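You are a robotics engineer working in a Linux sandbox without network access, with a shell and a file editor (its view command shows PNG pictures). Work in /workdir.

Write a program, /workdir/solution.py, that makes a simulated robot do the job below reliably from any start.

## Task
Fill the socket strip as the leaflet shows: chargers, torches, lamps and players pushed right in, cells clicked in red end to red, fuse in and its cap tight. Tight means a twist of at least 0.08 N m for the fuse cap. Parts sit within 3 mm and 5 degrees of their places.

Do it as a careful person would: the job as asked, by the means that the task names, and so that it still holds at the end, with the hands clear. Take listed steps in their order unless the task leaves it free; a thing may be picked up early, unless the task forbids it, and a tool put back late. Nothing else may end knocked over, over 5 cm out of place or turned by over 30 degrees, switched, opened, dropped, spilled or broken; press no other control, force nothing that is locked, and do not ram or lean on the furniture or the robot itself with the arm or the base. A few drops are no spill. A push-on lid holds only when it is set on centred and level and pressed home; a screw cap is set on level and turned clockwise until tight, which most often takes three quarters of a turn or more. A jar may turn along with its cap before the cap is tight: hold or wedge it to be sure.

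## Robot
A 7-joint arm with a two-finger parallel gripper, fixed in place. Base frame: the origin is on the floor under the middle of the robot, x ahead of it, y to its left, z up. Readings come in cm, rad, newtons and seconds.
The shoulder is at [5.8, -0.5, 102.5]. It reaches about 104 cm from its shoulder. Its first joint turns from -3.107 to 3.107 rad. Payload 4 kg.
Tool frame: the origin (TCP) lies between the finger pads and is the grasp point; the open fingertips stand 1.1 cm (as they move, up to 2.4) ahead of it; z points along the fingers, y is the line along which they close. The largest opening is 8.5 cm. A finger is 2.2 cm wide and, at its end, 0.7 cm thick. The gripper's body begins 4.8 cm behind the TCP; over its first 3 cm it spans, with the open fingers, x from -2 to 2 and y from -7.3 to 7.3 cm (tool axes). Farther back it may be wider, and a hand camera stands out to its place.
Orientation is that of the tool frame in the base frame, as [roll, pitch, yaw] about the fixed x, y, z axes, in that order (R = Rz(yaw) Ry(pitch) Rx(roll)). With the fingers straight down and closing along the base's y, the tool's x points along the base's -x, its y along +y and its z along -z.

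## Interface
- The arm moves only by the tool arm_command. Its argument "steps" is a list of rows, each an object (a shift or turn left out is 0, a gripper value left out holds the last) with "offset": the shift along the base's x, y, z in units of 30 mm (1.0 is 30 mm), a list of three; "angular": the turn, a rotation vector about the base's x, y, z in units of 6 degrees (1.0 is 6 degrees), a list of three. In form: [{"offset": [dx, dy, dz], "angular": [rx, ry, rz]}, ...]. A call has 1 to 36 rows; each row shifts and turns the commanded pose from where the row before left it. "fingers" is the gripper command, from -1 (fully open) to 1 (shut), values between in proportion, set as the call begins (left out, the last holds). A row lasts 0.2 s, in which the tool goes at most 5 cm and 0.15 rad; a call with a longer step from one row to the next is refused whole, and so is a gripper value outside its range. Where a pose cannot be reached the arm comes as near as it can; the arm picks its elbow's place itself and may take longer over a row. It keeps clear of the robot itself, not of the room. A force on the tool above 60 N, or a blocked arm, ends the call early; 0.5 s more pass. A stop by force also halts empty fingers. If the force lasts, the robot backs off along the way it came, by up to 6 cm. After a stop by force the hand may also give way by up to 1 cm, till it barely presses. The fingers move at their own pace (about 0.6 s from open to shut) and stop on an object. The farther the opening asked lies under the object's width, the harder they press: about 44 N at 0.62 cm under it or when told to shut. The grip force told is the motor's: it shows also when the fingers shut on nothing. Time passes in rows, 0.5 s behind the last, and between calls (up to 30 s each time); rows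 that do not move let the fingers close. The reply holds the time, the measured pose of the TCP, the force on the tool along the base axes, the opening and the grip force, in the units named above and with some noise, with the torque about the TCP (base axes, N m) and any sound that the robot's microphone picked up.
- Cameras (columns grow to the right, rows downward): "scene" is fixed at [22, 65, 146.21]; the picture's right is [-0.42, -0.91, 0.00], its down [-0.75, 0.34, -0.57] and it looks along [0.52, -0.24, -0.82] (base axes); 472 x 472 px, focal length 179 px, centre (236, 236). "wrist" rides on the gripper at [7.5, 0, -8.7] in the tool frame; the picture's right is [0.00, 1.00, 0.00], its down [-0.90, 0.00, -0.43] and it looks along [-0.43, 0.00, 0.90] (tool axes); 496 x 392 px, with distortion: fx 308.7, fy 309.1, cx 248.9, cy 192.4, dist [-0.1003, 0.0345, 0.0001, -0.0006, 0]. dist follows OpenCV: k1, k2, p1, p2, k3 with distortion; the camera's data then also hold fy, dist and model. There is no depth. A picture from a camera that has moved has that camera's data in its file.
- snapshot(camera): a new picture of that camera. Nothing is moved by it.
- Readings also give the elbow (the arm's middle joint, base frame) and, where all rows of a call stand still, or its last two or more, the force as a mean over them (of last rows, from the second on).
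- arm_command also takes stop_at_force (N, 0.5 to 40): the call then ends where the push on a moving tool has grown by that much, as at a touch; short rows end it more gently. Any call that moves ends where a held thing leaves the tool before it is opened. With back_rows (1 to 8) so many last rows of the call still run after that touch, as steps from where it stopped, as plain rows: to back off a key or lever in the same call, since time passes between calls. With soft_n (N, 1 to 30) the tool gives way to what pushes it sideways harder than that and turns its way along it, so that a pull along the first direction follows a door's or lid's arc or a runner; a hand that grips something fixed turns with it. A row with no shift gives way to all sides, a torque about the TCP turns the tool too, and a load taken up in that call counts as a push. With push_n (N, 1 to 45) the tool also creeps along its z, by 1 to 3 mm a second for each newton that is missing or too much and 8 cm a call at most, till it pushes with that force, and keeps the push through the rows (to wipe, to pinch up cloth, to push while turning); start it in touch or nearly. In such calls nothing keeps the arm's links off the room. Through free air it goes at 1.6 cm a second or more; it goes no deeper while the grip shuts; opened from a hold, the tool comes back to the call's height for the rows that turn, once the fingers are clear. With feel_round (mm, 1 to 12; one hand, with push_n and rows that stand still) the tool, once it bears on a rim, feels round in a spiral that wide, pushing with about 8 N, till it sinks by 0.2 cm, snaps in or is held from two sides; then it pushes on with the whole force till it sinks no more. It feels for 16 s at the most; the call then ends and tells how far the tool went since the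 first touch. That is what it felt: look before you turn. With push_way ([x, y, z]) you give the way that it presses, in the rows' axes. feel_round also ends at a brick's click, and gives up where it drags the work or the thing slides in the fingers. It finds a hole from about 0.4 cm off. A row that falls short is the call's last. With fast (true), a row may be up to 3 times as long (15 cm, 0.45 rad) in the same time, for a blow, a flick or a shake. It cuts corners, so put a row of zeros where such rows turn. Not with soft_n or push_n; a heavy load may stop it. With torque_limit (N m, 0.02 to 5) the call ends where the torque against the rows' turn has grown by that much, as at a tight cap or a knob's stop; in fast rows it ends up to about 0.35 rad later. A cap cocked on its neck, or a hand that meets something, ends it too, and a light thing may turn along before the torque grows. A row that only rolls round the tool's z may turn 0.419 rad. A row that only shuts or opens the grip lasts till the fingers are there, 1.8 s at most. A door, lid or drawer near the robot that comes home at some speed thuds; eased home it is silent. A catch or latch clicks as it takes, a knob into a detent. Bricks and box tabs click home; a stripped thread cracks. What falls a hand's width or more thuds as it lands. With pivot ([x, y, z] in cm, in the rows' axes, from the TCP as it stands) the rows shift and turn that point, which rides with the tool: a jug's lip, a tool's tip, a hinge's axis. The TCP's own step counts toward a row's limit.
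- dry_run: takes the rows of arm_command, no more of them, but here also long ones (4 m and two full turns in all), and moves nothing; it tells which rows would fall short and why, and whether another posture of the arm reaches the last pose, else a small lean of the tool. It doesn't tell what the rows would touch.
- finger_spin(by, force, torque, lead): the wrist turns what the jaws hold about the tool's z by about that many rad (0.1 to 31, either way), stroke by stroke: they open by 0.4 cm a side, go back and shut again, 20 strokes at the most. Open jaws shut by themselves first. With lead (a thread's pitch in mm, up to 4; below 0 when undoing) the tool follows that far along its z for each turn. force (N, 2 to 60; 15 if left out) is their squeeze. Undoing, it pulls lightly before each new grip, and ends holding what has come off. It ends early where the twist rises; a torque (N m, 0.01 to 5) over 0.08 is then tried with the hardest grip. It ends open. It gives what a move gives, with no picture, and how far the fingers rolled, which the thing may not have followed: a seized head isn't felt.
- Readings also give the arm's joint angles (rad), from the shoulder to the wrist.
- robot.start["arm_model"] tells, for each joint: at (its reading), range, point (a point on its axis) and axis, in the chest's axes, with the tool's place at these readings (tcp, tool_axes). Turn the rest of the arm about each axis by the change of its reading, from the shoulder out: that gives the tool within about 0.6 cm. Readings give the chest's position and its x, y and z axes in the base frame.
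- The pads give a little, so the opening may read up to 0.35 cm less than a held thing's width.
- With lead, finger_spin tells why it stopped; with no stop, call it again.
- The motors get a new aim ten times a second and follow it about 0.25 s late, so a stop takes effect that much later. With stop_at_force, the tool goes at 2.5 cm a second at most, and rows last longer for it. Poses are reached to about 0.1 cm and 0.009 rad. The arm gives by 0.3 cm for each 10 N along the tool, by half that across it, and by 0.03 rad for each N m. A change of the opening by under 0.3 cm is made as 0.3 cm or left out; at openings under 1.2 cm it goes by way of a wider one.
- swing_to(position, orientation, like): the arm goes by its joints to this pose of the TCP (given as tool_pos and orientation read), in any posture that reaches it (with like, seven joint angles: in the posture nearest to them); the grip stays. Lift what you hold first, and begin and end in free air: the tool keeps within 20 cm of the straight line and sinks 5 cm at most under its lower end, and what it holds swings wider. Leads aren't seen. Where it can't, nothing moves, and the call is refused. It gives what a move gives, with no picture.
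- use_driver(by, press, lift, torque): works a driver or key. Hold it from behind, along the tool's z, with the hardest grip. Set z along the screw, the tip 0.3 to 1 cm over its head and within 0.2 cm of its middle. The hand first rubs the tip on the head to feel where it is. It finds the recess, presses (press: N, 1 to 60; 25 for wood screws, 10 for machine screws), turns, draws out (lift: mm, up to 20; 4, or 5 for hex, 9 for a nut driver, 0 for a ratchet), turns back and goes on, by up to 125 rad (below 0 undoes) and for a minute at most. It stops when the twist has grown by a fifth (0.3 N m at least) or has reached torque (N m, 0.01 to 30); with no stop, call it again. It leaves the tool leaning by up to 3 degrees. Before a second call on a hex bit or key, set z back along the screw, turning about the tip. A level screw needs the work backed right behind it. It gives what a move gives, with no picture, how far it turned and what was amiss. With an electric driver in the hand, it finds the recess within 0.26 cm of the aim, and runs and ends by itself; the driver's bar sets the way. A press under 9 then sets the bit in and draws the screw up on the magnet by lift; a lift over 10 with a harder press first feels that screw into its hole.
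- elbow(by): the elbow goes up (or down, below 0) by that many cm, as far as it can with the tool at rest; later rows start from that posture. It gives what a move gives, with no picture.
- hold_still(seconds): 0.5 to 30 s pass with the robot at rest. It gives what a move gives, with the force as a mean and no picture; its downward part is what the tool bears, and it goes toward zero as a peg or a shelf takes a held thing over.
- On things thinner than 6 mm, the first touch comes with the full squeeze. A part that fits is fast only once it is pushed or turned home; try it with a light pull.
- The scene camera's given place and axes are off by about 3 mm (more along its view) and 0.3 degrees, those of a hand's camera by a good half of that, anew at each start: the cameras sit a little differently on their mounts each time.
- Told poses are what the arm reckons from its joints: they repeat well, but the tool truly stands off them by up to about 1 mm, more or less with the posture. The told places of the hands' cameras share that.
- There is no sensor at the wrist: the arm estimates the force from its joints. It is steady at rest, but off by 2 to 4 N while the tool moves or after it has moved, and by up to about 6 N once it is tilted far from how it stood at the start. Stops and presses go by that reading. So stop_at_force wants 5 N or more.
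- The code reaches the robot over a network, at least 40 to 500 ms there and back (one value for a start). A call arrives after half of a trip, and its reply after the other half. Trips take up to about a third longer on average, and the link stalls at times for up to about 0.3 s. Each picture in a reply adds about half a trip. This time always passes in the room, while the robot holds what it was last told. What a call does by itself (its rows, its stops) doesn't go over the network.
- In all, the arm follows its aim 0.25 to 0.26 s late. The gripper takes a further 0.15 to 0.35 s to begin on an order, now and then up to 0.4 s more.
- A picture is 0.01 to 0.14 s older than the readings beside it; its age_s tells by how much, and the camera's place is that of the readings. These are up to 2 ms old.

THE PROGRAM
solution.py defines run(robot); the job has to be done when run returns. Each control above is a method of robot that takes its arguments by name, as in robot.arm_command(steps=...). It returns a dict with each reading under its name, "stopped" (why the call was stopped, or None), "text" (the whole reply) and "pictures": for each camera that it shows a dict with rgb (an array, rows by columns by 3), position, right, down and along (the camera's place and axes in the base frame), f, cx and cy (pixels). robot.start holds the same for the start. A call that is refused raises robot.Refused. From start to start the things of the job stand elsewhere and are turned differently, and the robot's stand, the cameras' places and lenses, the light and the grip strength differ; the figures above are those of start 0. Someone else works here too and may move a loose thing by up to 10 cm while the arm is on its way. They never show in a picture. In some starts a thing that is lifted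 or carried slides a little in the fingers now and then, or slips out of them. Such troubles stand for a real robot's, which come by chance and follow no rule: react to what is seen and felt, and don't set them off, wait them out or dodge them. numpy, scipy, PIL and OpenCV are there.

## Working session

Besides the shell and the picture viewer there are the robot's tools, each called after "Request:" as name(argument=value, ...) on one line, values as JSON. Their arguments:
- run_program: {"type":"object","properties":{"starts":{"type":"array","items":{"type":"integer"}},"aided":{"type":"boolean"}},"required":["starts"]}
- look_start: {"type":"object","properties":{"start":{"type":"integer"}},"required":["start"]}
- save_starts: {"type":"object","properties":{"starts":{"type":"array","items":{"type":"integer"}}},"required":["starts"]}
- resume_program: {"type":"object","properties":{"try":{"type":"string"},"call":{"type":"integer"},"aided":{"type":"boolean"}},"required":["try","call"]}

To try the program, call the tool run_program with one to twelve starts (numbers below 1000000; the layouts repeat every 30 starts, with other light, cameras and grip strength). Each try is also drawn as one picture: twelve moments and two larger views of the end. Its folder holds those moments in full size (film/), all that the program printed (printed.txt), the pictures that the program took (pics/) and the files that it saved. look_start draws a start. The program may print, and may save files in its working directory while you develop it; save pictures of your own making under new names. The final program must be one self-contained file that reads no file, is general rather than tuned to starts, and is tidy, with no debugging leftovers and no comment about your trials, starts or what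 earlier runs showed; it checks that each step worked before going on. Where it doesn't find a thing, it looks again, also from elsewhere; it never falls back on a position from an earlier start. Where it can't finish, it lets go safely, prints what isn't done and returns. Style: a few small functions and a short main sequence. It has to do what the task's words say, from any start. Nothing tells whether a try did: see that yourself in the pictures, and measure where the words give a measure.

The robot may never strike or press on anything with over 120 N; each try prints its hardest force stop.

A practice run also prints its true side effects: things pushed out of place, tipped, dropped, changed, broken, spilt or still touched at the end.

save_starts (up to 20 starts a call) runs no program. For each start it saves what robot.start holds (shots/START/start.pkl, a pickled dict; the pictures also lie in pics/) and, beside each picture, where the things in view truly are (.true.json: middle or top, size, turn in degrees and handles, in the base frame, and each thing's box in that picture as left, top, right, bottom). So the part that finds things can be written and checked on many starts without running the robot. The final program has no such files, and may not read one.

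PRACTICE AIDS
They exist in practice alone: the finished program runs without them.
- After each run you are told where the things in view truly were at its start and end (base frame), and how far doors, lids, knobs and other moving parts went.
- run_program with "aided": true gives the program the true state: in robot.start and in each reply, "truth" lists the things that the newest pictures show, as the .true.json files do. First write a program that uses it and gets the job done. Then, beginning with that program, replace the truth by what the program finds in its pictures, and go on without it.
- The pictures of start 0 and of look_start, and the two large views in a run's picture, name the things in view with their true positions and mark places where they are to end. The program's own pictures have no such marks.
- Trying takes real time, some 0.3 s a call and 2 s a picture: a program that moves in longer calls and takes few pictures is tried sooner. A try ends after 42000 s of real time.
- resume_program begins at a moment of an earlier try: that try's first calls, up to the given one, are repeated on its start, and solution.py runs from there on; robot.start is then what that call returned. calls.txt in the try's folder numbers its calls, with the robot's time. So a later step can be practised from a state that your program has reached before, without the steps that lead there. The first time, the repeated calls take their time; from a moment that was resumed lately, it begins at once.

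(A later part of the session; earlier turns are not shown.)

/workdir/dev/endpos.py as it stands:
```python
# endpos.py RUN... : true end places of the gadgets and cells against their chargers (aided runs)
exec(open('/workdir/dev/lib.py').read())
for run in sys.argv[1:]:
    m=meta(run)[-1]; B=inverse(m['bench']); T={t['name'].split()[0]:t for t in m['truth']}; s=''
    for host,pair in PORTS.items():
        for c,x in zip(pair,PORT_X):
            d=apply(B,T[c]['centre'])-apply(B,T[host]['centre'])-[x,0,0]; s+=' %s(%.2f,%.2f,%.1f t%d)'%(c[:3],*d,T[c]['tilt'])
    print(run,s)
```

Request:
run_program(starts=[10,11,12,13,14,15,16,17], aided=true)

```text
start 10: the program ran to its end; ended at 1768 s after 1003 calls; force stops 0; side effects: none; picture: runs/031_start10/film.png
truly, at the start (base frame, cm): fuse middle [62.9, 18.4, 75.1], turned -45.0 degrees; black usb charger middle [50.9, 45.2, 76.7], turned -127.0 degrees; red usb torch middle [29.3, 42.0, 73.6], turned -139.0 degrees; green usb lamp middle [25.4, 55.9, 77.7], turned -45.0 degrees; teal cell charger middle [66.4, 27.0, 76.9], turned -45.0 degrees; rechargeable cell middle [53.9, 30.6, 74.9], turned -45.0 degrees; rechargeable cell middle [51.5, 26.7, 74.9], turned 133.0 degrees; white usb charger middle [37.0, 56.3, 76.7], turned -45.0 degrees; blue usb player middle [39.6, 41.7, 76.9], turned -45.0 degrees; yellow usb torch middle [32.2, 54.8, 73.8], turned 127.0 degrees; purple cell charger middle [44.3, 49.0, 76.9], turned -45.0 degrees; rechargeable cell middle [59.4, 25.1, 74.9], turned 134.0 degrees; rechargeable cell middle [56.8, 21.5, 74.9], turned -45.0 degrees; grey usb charger middle [59.1, 34.2, 76.7], turned -45.0 degrees; pink usb player middle [43.1, 38.2,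 76.9], turned -45.0 degrees; orange usb lamp middle [32.5, 48.8, 77.7], turned -45.0 degrees
truly, at the end (base frame, cm): black usb charger middle [49.0, 57.8, 77.7], turned -45.0 degrees; red usb torch middle [48.1, 58.8, 83.2], turned 135.0 degrees; green usb lamp middle [50.0, 56.8, 83.8], turned -45.0 degrees; teal cell charger middle [54.7, 52.1, 77.9], turned -45.0 degrees; rechargeable cell middle [65.3, 39.4, 80.6], turned -45.0 degrees; white usb charger middle [60.6, 46.2, 77.7], turned -45.0 degrees; blue usb player middle [59.6, 47.2, 83.0], turned -45.0 degrees; yellow usb torch middle [61.6, 45.2, 83.2], turned 134.0 degrees; purple cell charger middle [66.3, 40.5, 77.9], turned -45.0 degrees; rechargeable cell middle [53.7, 51.0, 80.5], turned -45.0 degrees; grey usb charger middle [72.2, 34.6, 77.7], turned -45.0 degrees; pink usb player middle [71.2, 35.6, 83.0], turned -44.0 degrees; orange usb lamp middle [73.3, 33.7, 83.8], turned -45.0 degrees; leaflet middle [75.8, 67.2, 86.3], turned -34.0 degrees
All parts are in.

start 11: the program ran to its end; ended at 1493 s after 756 calls; force stops 0; side effects: none; picture: runs/031_start11/film.png
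truly, at the start (base frame, cm): fuse middle [52.3, 14.9, 75.1], turned -45.0 degrees; black usb charger middle [41.1, 38.1, 76.7], turned -45.0 degrees; red usb torch middle [24.1, 36.1, 73.8], turned -70.0 degrees; green usb lamp middle [14.8, 52.3, 77.7], turned -45.0 degrees; teal cell charger middle [55.8, 23.4, 76.9], turned -45.0 degrees; rechargeable cell middle [43.3, 27.1, 74.9], turned -45.0 degrees; rechargeable cell middle [40.1, 23.9, 74.9], turned 135.0 degrees; white usb charger middle [27.5, 54.3, 76.7], turned -120.0 degrees; blue usb player middle [29.0, 38.2, 76.9], turned -45.0 degrees; yellow usb torch middle [12.3, 45.7, 73.8], turned -135.0 degrees; purple cell charger middle [33.7, 45.5, 76.9], turned -45.0 degrees; rechargeable cell middle [49.3, 20.9, 74.9], turned 135.0 degrees; rechargeable cell middle [46.2, 18.0, 74.9], turned -45.0 degrees; grey usb charger middle [48.5, 30.7, 76.7], turned -45.0 degrees; pink usb player middle [32.5, 34.7, 76.9], turned -45.0 degrees; orange usb lamp middle [21.9, 45.3, 77.7], turned -45.0 degrees
truly, at the end (base frame, cm): black usb charger middle [38.4, 54.3, 77.7], turned -45.0 degrees; teal cell charger middle [44.1, 48.5, 77.9], turned -45.0 degrees; rechargeable cell middle [43.1, 47.5, 80.5], turned -45.0 degrees; white usb charger middle [50.0, 42.7, 77.7], turned -45.0 degrees; blue usb player middle [49.0, 43.7, 83.0], turned -45.0 degrees; yellow usb torch middle [50.9, 41.7, 83.2], turned -45.0 degrees; purple cell charger middle [55.7, 37.0, 77.9], turned -45.0 degrees; rechargeable cell middle [54.6, 35.9, 80.5], turned -45.0 degrees; grey usb charger middle [61.6, 31.1, 77.7], turned -45.0 degrees; pink usb player middle [60.6, 32.1, 83.0], turned -45.0 degrees; orange usb lamp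 middle [62.6, 30.1, 83.8], turned 135.0 degrees
All parts are in.

start 12: the program ran to its end; ended at 1478 s after 718 calls; force stops 0; side effects: none; picture: runs/031_start12/film.png
truly, at the start (base frame, cm): fuse middle [66.5, 14.9, 75.1], turned -45.0 degrees; black usb charger middle [57.4, 36.1, 76.7], turned 142.0 degrees; red usb torch middle [39.6, 41.7, 77.1], turned -45.0 degrees; green usb lamp middle [29.0, 52.3, 77.7], turned -45.0 degrees; teal cell charger middle [80.6, 18.9, 75.6], turned 157.0 degrees; rechargeable cell middle [57.5, 27.1, 74.9], turned -45.0 degrees; rechargeable cell middle [54.2, 23.9, 74.9], turned 135.0 degrees; white usb charger middle [40.6, 52.8, 76.7], turned -45.0 degrees; blue usb player middle [43.1, 38.2, 76.9], turned -45.0 degrees; yellow usb torch middle [28.0, 45.6, 73.8], turned -80.0 degrees; purple cell charger middle [47.9, 45.5, 76.9], turned -45.0 degrees; rechargeable cell middle [63.3, 21.0, 74.9], turned 135.0 degrees; rechargeable cell middle [60.4, 18.0, 74.9], turned -45.0 degrees; grey usb charger middle [62.6, 30.7, 76.7], turned -45.0 degrees; pink usb player middle [46.7, 34.7, 76.9], turned -45.0 degrees; orange usb lamp middle [36.0, 45.3, 77.7], turned -45.0 degrees
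truly, at the end (base frame, cm): black usb charger middle [52.5, 54.3, 77.7], turned -45.0 degrees; green usb lamp middle [53.5, 53.3, 83.8], turned -45.0 degrees; teal cell charger middle [58.2, 48.5, 77.9], turned -45.0 degrees; rechargeable cell middle [57.2, 47.5, 80.5], turned -45.0 degrees; white usb charger middle [64.1, 42.7, 77.7], turned -45.0 degrees; purple cell charger middle [69.9, 36.9, 77.9], turned -45.0 degrees; rechargeable cell middle [68.8, 35.8, 80.6], turned -45.0 degrees; grey usb charger middle [75.7, 31.1, 77.7], turned -45.0 degrees; leaflet middle [68.2, 64.2, 86.3], turned -46.0 degrees
All parts are in.

start 13: the program ran to its end; ended at 4894 s after 2480 calls; force stops 0; side effects: none; picture: runs/031_start13/film.png
truly, at the start (base frame, cm): fuse middle [55.9, 4.3, 75.1], turned -45.0 degrees; black usb charger middle [44.7, 27.5, 76.7], turned -45.0 degrees; red usb torch middle [23.0, 29.0, 73.8], turned 144.0 degrees; green usb lamp middle [18.4, 41.7, 77.7], turned -45.0 degrees; teal cell charger middle [62.6, 11.9, 76.9], turned 163.0 degrees; rechargeable cell middle [46.9, 16.5, 74.9], turned -45.0 degrees; rechargeable cell middle [43.6, 13.3, 74.9], turned 135.0 degrees; white usb charger middle [31.8, 40.7, 76.7], turned 18.0 degrees; blue usb player middle [32.5, 27.6, 76.9], turned -45.0 degrees; yellow usb torch middle [19.2, 35.3, 73.8], turned -47.0 degrees; purple cell charger middle [37.3, 34.9, 76.9], turned -45.0 degrees; rechargeable cell middle [52.7, 10.4, 74.9], turned 135.0 degrees; rechargeable cell middle [49.8, 7.4, 74.9], turned -45.0 degrees; grey usb charger middle [52.0, 20.1, 76.7], turned -45.0 degrees; pink usb player middle [36.1, 24.1, 76.9], turned -45.0 degrees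; orange usb lamp middle [25.4, 34.7, 77.7], turned -45.0 degrees
truly, at the end (base frame, cm): black usb charger middle [41.9, 43.6, 77.7], turned -45.0 degrees; red usb torch middle [41.0, 44.6, 83.2], turned -45.0 degrees; green usb lamp middle [42.9, 42.6, 83.8], turned -45.0 degrees; teal cell charger middle [47.6, 37.9, 77.9], turned -45.0 degrees; rechargeable cell middle [46.6, 36.9, 80.5], turned -45.0 degrees; white usb charger middle [18.5, 44.2, 75.9], turned -44.0 degrees; yellow usb torch middle [18.5, 42.2, 81.2], turned -44.0 degrees; purple cell charger middle [59.2, 26.3, 77.9], turned -45.0 degrees; rechargeable cell middle [58.2, 25.3, 80.5], turned -45.0 degrees; grey usb charger middle [65.1, 20.5, 77.7], turned -45.0 degrees; pink usb player middle [64.1, 21.4, 83.0], turned -44.0 degrees; orange usb lamp middle [66.1, 19.5, 83.8], turned 135.0 degrees; fuse cap middle [35.5, 50.0, 78.1], turned -88.0 degrees; leaflet middle [65.1, 50.4, 86.3], turned -30.0 degrees
Not done: yellow torch.

start 14: the program ran to its end; ended at 1415 s after 667 calls; force stops 0; side effects: none; picture: runs/031_start14/film.png
truly, at the start (base frame, cm): fuse middle [59.4, 14.9, 75.1], turned -45.0 degrees; black usb charger middle [48.2, 38.1, 76.7], turned -45.0 degrees; red usb torch middle [30.8, 36.8, 73.8], turned 137.0 degrees; green usb lamp middle [21.9, 52.3, 77.7], turned -45.0 degrees; teal cell charger middle [62.9, 23.4, 76.9], turned -45.0 degrees; rechargeable cell middle [50.4, 27.1, 74.9], turned -45.0 degrees; rechargeable cell middle [47.2, 23.9, 74.9], turned 135.0 degrees; white usb charger middle [33.5, 52.8, 76.7], turned -45.0 degrees; blue usb player middle [36.0, 38.2, 76.9], turned -45.0 degrees; yellow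 usb torch middle [20.9, 44.7, 73.8], turned -135.0 degrees; purple cell charger middle [40.8, 45.5, 76.9], turned -45.0 degrees; rechargeable cell middle [56.3, 21.0, 74.9], turned 135.0 degrees; rechargeable cell middle [53.3, 18.0, 74.9], turned -45.0 degrees; grey usb charger middle [55.6, 30.7, 76.7], turned -45.0 degrees; pink usb player middle [39.6, 34.7, 76.9], turned -45.0 degrees; orange usb lamp middle [29.0, 45.3, 77.7], turned -45.0 degrees
truly, at the end (base frame, cm): black usb charger middle [45.4, 54.3, 77.7], turned -45.0 degrees; red usb torch middle [44.5, 55.3, 83.2], turned -45.0 degrees; green usb lamp middle [46.3, 53.4, 83.8], turned -45.0 degrees; teal cell charger middle [51.2, 48.5, 77.9], turned -45.0 degrees; rechargeable cell middle [52.3, 49.6, 80.5], turned -45.0 degrees; rechargeable cell middle [50.2, 47.5, 80.6], turned -45.0 degrees; white usb charger middle [57.0, 42.7, 77.7], turned -45.0 degrees; blue usb player middle [56.1, 43.7, 83.0], turned -45.0 degrees; yellow usb torch middle [58.1, 41.7, 83.2], turned 135.0 degrees; purple cell charger middle [62.8, 36.9, 77.9], turned -45.0 degrees; rechargeable cell middle [63.8, 38.0, 80.6], turned -45.0 degrees; rechargeable cell middle [61.7, 35.9, 80.5], turned -45.0 degrees; grey usb charger middle [68.7, 31.1, 77.7], turned -45.0 degrees; pink usb player middle [67.7, 32.1, 83.0], turned -45.0 degrees; orange usb lamp middle [69.7, 30.1, 83.8], turned 135.0 degrees; fuse cap middle [39.1, 60.6, 78.1], turned 25.0 degrees
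All parts are in.

start 15: the program ran to its end; ended at 1268 s after 687 calls; force stops 1, the hardest at 60 N; side effects: none; picture: runs/031_start15/film.png
truly, at the start (base frame, cm): fuse middle [55.9, 4.3, 75.1], turned -45.0 degrees; black usb charger middle [44.7, 27.5, 76.7], turned -45.0 degrees; red usb torch middle [30.8, 35.4, 73.8], turned 134.0 degrees; green usb lamp middle [18.4, 41.7, 77.7], turned -45.0 degrees; teal cell charger middle [59.3, 12.8, 76.9], turned -45.0 degrees; rechargeable cell middle [46.9, 16.5, 74.9], turned -45.0 degrees; rechargeable cell middle [43.6, 13.3, 74.9], turned 135.0 degrees; white usb charger middle [31.5, 46.0, 76.7], turned 43.0 degrees; blue usb player middle [32.5, 27.6, 76.9], turned -45.0 degrees; yellow usb torch middle [17.5, 35.1, 73.8], turned -62.0 degrees; purple cell charger middle [37.3, 34.9, 76.9], turned -45.0 degrees; rechargeable cell middle [52.7, 10.4, 74.9], turned 135.0 degrees; rechargeable cell middle [49.8, 7.4, 74.9], turned -45.0 degrees; grey usb charger middle [52.0, 20.1, 76.7], turned -45.0 degrees; pink usb player middle [36.1, 24.1, 76.9], turned -45.0 degrees; orange usb lamp middle [25.4, 34.7, 77.7], turned -45.0 degrees
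truly, at the end (base frame, cm): black usb charger middle [41.9, 43.6, 77.7], turned -45.0 degrees; red usb torch middle [41.0, 44.6, 83.2], turned -45.0 degrees; green usb lamp middle [43.0, 42.6, 83.8], turned -45.0 degrees; teal cell charger middle [47.7, 37.9, 77.9], turned -45.0 degrees; rechargeable cell middle [48.7, 39.0, 80.6], turned -45.0 degrees; rechargeable cell middle [46.6, 36.9, 80.6], turned -45.0 degrees; white usb charger middle [53.5, 32.1, 77.7], turned -45.0 degrees; blue usb player middle [52.5, 33.1, 83.0], turned -45.0 degrees; yellow usb torch middle [54.5, 31.0, 83.2], turned -45.0 degrees; purple cell charger middle [59.3, 26.3, 77.9], turned -45.0 degrees; rechargeable cell middle [60.3, 27.4, 80.5], turned -45.0 degrees; rechargeable cell middle [58.2, 25.3, 80.6], turned -45.0 degrees; grey usb charger middle [65.1, 20.5, 77.7], turned -45.0 degrees; pink usb player middle [64.1, 21.4, 83.0], turned -45.0 degrees; orange usb lamp middle [66.2, 19.4, 83.8], turned -45.0 degrees; fuse cap middle [35.5, 50.0, 78.1], turned -103.0 degrees
All parts are in.

start 16: the program ran to its end; ended at 2248 s after 1244 calls; force stops 0; side effects: none; picture: runs/031_start16/film.png
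truly, at the start (base frame, cm): black usb charger middle [45.0, -45.3, 76.6], turned 22.0 degrees; red usb torch middle [40.1, -27.6, 73.8], turned -135.0 degrees; green usb lamp middle [55.9, -18.4, 77.7], turned -135.0 degrees; teal cell charger middle [24.6, -61.4, 76.9], turned 167.0 degrees; rechargeable cell middle [30.6, -46.9, 74.9], turned -135.0 degrees; rechargeable cell middle [26.0, -45.0, 74.9], turned 46.0 degrees; white usb charger middle [56.3, -30.0, 76.7], turned -135.0 degrees; blue usb player middle [41.7, -32.5, 76.9], turned -135.0 degrees; yellow usb torch middle [55.4, -24.5, 73.8], turned 39.0 degrees; purple cell charger middle [49.0, -37.3, 76.9], turned -135.0 degrees; rechargeable cell middle [24.5, -52.7, 74.9], turned 45.0 degrees; rechargeable cell middle [21.5, -49.8, 74.9], turned -135.0 degrees; grey usb charger middle [34.2, -52.0, 76.7], turned -135.0 degrees; pink usb player middle [38.2, -36.1, 76.9], turned -135.0 degrees; orange usb lamp middle [48.8, -25.4, 77.7], turned -135.0 degrees; fuse cap middle [11.0, -59.9, 74.5], turned -124.0 degrees
truly, at the end (base frame, cm): black usb charger middle [57.8, -41.9, 77.7], turned -135.0 degrees; green usb lamp middle [56.8, -43.0, 83.8], turned -135.0 degrees; teal cell charger middle [52.1, -47.6, 77.9], turned -135.0 degrees; rechargeable cell middle [41.5, -60.3, 80.5], turned -135.0 degrees; rechargeable cell middle [39.4, -58.2, 80.6], turned -135.0 degrees; white usb charger middle [46.2, -53.5, 77.7], turned -135.0 degrees; blue usb player middle [47.2, -52.6, 83.0], turned -135.0 degrees; yellow usb torch middle [45.2, -54.5, 83.2], turned -135.0 degrees; purple cell charger middle [40.5, -59.3, 77.9], turned -135.0 degrees; rechargeable cell middle [53.1, -48.7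, 80.5], turned -135.0 degrees; rechargeable cell middle [51.0, -46.6, 80.5], turned -135.0 degrees; grey usb charger middle [34.6, -65.1, 77.7], turned -135.0 degrees; pink usb player middle [35.6, -64.1, 83.0], turned -135.0 degrees; orange usb lamp middle [33.6, -66.1, 83.8], turned -135.0 degrees; fuse cap middle [64.1, -35.6, 78.1], turned 12.0 degrees
All parts are in.

start 17: the program ran to its end; ended at 1293 s after 672 calls; force stops 0; side effects: none; picture: runs/031_start17/film.png
truly, at the start (base frame, cm): fuse middle [55.9, 4.3, 75.1], turned -45.0 degrees; black usb charger middle [44.7, 27.5, 76.7], turned -45.0 degrees; red usb torch middle [23.2, 29.8, 73.8], turned 140.0 degrees; green usb lamp middle [18.4, 41.7, 77.7], turned -45.0 degrees; teal cell charger middle [59.3, 12.8, 76.9], turned -45.0 degrees; rechargeable cell middle [47.5, 15.7, 74.9], turned -47.0 degrees; rechargeable cell middle [43.6, 13.3, 74.9], turned 135.0 degrees; white usb charger middle [24.6, 49.5, 75.4], turned -147.0 degrees; blue usb player middle [32.5, 27.6, 76.9], turned -45.0 degrees; yellow usb torch middle [21.9, 38.2, 77.1], turned -45.0 degrees; purple cell charger middle [37.3, 34.9, 76.9], turned -45.0 degrees; rechargeable cell middle [52.7, 10.4, 74.9], turned 135.0 degrees; rechargeable cell middle [49.8, 7.4, 74.9], turned -45.0 degrees; grey usb charger middle [52.0, 20.1, 76.7], turned -45.0 degrees; pink usb player middle [36.1, 24.1, 76.9], turned -45.0 degrees; orange usb lamp middle [25.4, 34.7, 77.7], turned -45.0 degrees
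truly, at the end (base frame, cm): black usb charger middle [41.9, 43.6, 77.7], turned -45.0 degrees; red usb torch middle [40.9, 44.6, 83.2], turned -45.0 degrees; green usb lamp middle [43.0, 42.6, 83.8], turned -45.0 degrees; teal cell charger middle [47.7, 37.9, 77.9], turned -45.0 degrees; rechargeable cell middle [60.3, 27.4, 80.5], turned -45.0 degrees; rechargeable cell middle [46.6, 36.9, 80.5], turned -45.0 degrees; white usb charger middle [53.5, 32.1, 77.7], turned -45.0 degrees; blue usb player middle [52.5, 33.0, 83.0], turned -45.0 degrees; yellow usb torch middle [54.5, 31.1, 83.2], turned 135.0 degrees; purple cell charger middle [59.2, 26.3, 77.9], turned -45.0 degrees; rechargeable cell middle [48.7, 39.0, 80.5], turned -45.0 degrees; rechargeable cell middle [58.2, 25.3, 80.5], turned -45.0 degrees; grey usb charger middle [65.1, 20.5, 77.7], turned -45.0 degrees; pink usb player middle [64.1, 21.5, 83.0], turned -45.0 degrees; orange usb lamp middle [66.0, 19.6, 83.8], turned 135.0 degrees; fuse cap middle [35.5, 50.0, 78.1], turned 82.0 degrees
All parts are in.
```

```bash
cd /workdir; for s in 10 11 12 13 14 15 16 17; do echo "--- $s"; grep -E "PRINT|END|MAKE|SLID|PRESS" runs/031_start$s/log.txt | sed 's/stopped in row [0-9]*: //; s/; the commanded.*//; s/  */ /g' | cut -c1-140 | head -24; done; python dev/endpos.py 031_start1{0,1,2,4,5,6,7}
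```

```text
--- 10
 370 PRINT black charger: it did not click in
 390 PRINT black charger: it did not click in
 413 PRINT black charger: it did not click in
 435 PRINT black charger: it did not click in
 531 hold 0.40 best 0.61 at 0.6 SLID w 5.21 at [3.1 9.56 8.03] tilt 0 err [ 0.02 -0.01 -0.07] true tilt 1 view 49
 672 PRINT black charger: the fingers closed to 5.96 cm, not 5.2 cm
 764 PRINT black charger: it did not click in
 792 PRINT black charger: it did not click in
 821 PRINT black charger: it did not click in
 848 PRINT black charger: it did not click in
 852 PRINT black charger: the arm was stopped on its way (the arm was blocked
 927 PRINT black charger: the arm was stopped on its way (the arm was blocked
 932 PRINT black charger: the arm was stopped on its way (the arm was blocked
1537 PRINT yellow torch: the fingers closed to 6.09 cm, not 6.9 cm
1706 PRESS HOME blue player [ 0. 0. 0. 0. -4. 0.]
1768 PRINT All parts are in.
1768 END cpu 186 setbacks {'black charger': 4, 'yellow torch': 1}
--- 11
 383 PRINT teal charger: the arm was stopped on its way (the held thing left the tool
 383 PRINT teal charger: it slipped out of the fingers
 768 PRINT cell 2: the arm was stopped on its way (the held thing left the tool
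 768 PRINT cell 2: it slipped out of the fingers
 917 MAKE ROOM
 974 PRINT cell 2: the fingers closed to 0.0 cm, not 1.4 cm
1493 PRINT All parts are in.
1493 END cpu 184 setbacks {'teal charger': 1, 'cell 2': 3}
--- 12
1408 PRESS HOME blue player [ 0. 0. 0. 2. -4. -0.07]
1478 PRINT All parts are in.
1478 END cpu 134 setbacks {}
--- 13
1388 PRINT orange lamp: it does not sit in its place
1698 PRINT yellow torch: it was not found
2040 PRINT yellow torch: the fingers met something on their way down
2309 PRINT yellow torch: it was not found
2435 hold 0.32 best 0.46 at 1.6 SLID w 1.18 at [ 5.92 9.1 13.35] tilt 20 err [ 1.23 -1.3 -1.15] true tilt 10 view 378
2460 PRINT yellow torch: it did not click in
2460 PRINT yellow torch: it slipped out of the fingers
2551 PRINT yellow torch: it did not go down into its place
2571 PRINT yellow torch: it did not go down into its place
2592 PRINT yellow torch: it did not go down into its place
2863 PRINT yellow torch: it was not found
3147 PRINT yellow torch: it was not found
3206 PRINT yellow torch: it has been moved
3474 PRINT yellow torch: it was not found
3762 PRINT yellow torch: it was not found
4030 PRINT yellow torch: it was not found
4328 PRINT yellow torch: it was not found
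4616 PRINT yellow torch: it was not found
4884 PRINT yellow torch: it was not found
4893 PRINT Not done: yellow torch.
4893 END cpu 432 setbacks {'orange lamp': 1, 'yellow torch': 15}
--- 14
1414 PRINT All parts are in.
1414 END cpu 136 setbacks {}
--- 15
1268 PRINT All parts are in.
1268 END cpu 131 setbacks {}
--- 16
 402 PRINT black charger: it did not click in
 428 PRINT black charger: it did not click in
 452 PRINT black charger: it did not click in
 475 PRINT black charger: it did not click in
 904 PRINT cell 2: the arm was stopped on its way (the held thing left the tool
 904 PRINT cell 2: it slipped out of the fingers
1508 PRINT yellow torch: the fingers closed to 6.08 cm, not 6.9 cm
1689 PRINT orange lamp: it does not sit in its place
1904 PRINT yellow torch: it did not click in
2016 PRINT yellow torch: it did not click in
2074 PRINT yellow torch: it did not click in
2099 PRINT yellow torch: it did not click in
2248 PRINT All parts are in.
2248 END cpu 183 setbacks {'black charger': 1, 'cell 2': 1, 'orange lamp': 1, 'yellow torch': 2}
--- 17
1293 PRINT All parts are in.
1293 END cpu 124 setbacks {}
031_start10  red(0.06,0.07,5.5 t2) gre(0.02,-0.00,6.1 t1) blu(-0.01,-0.00,5.3 t1) yel(0.02,-0.00,5.5 t0) pin(-0.01,-0.00,5.3 t0) ora(0.02,0.14,6.1 t1)
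031_start11  red(0.06,-0.07,5.5 t0) gre(0.01,-0.01,6.1 t1) blu(-0.01,0.00,5.3 t0) yel(-0.06,-0.08,5.5 t1) pin(-0.01,0.00,5.3 t0) ora(0.01,-0.01,6.1 t0)
031_start12  red(0.06,0.07,5.5 t1) gre(0.01,0.00,6.1 t0) blu(0.13,0.00,5.3 t1) yel(0.08,0.07,5.5 t2) pin(-0.01,0.00,5.3 t0) ora(0.01,0.00,6.1 t0)
031_start14  red(0.06,0.07,5.5 t0) gre(-0.13,0.00,6.1 t3) blu(0.06,0.07,5.3 t0) yel(0.08,0.07,5.5 t0) pin(-0.01,-0.00,5.3 t0) ora(0.01,0.00,6.1 t0)
031_start15  red(0.06,0.07,5.5 t0) gre(0.09,0.07,6.1 t2) blu(-0.01,-0.00,5.3 t0) yel(0.09,-0.07,5.5 t1) pin(0.06,-0.07,5.3 t0) ora(0.16,0.00,6.1 t1)
031_start16  red(-0.01,-0.00,5.5 t0) gre(0.09,0.07,6.1 t1) blu(0.06,0.07,5.3 t0) yel(0.01,0.00,5.5 t0) pin(-0.01,-0.00,5.3 t0) ora(0.02,0.00,6.1 t0)
031_start17  red(-0.01,0.00,5.5 t0) gre(0.09,0.07,6.1 t2) blu(0.06,-0.07,5.3 t0) yel(0.01,0.00,5.5 t0) pin(-0.01,0.00,5.3 t0) ora(-0.13,0.00,6.1 t2)
```

```bash
cd /workdir; ls; wc -l src/*; ls runs
```

```text
dev
kin.py
pics
runs
shots
solution.py
src
src_old4
src_old5
src_old6
src_old7
src_old8
start0
tab.py
  195 src/a_geometry.py
  113 src/b_things.py
   77 src/bb_kinds.py
  368 src/c_vision.py
   80 src/cb_bench.py
  183 src/d_arm.py
  236 src/e_plan.py
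  440 src/f_work.py
 1692 total
002_start1
004_start1
005_start1
006_start1
007_start0
007_start1
007_start2
007_start3
007_start4
007_start5
007_start6
007_start7
007_start8
007_start9
008_start1
009_start1
010_start1
011_start1
012_start1
013_start1
014_start1
015_start1
016_start1
017_start1
018_start1
019_start2
019_start3
019_start6
019_start8
020_start2
021_start2
022_start2
023_start2
023_start6
023_start8
023_start9
024_start2
025_start6
026_start2
027_start0
027_start1
027_start3
027_start4
027_start5
027_start7
028_start4
029_start0
030_start1
031_start10
031_start11
031_start12
031_start13
031_start14
031_start15
031_start16
031_start17
```

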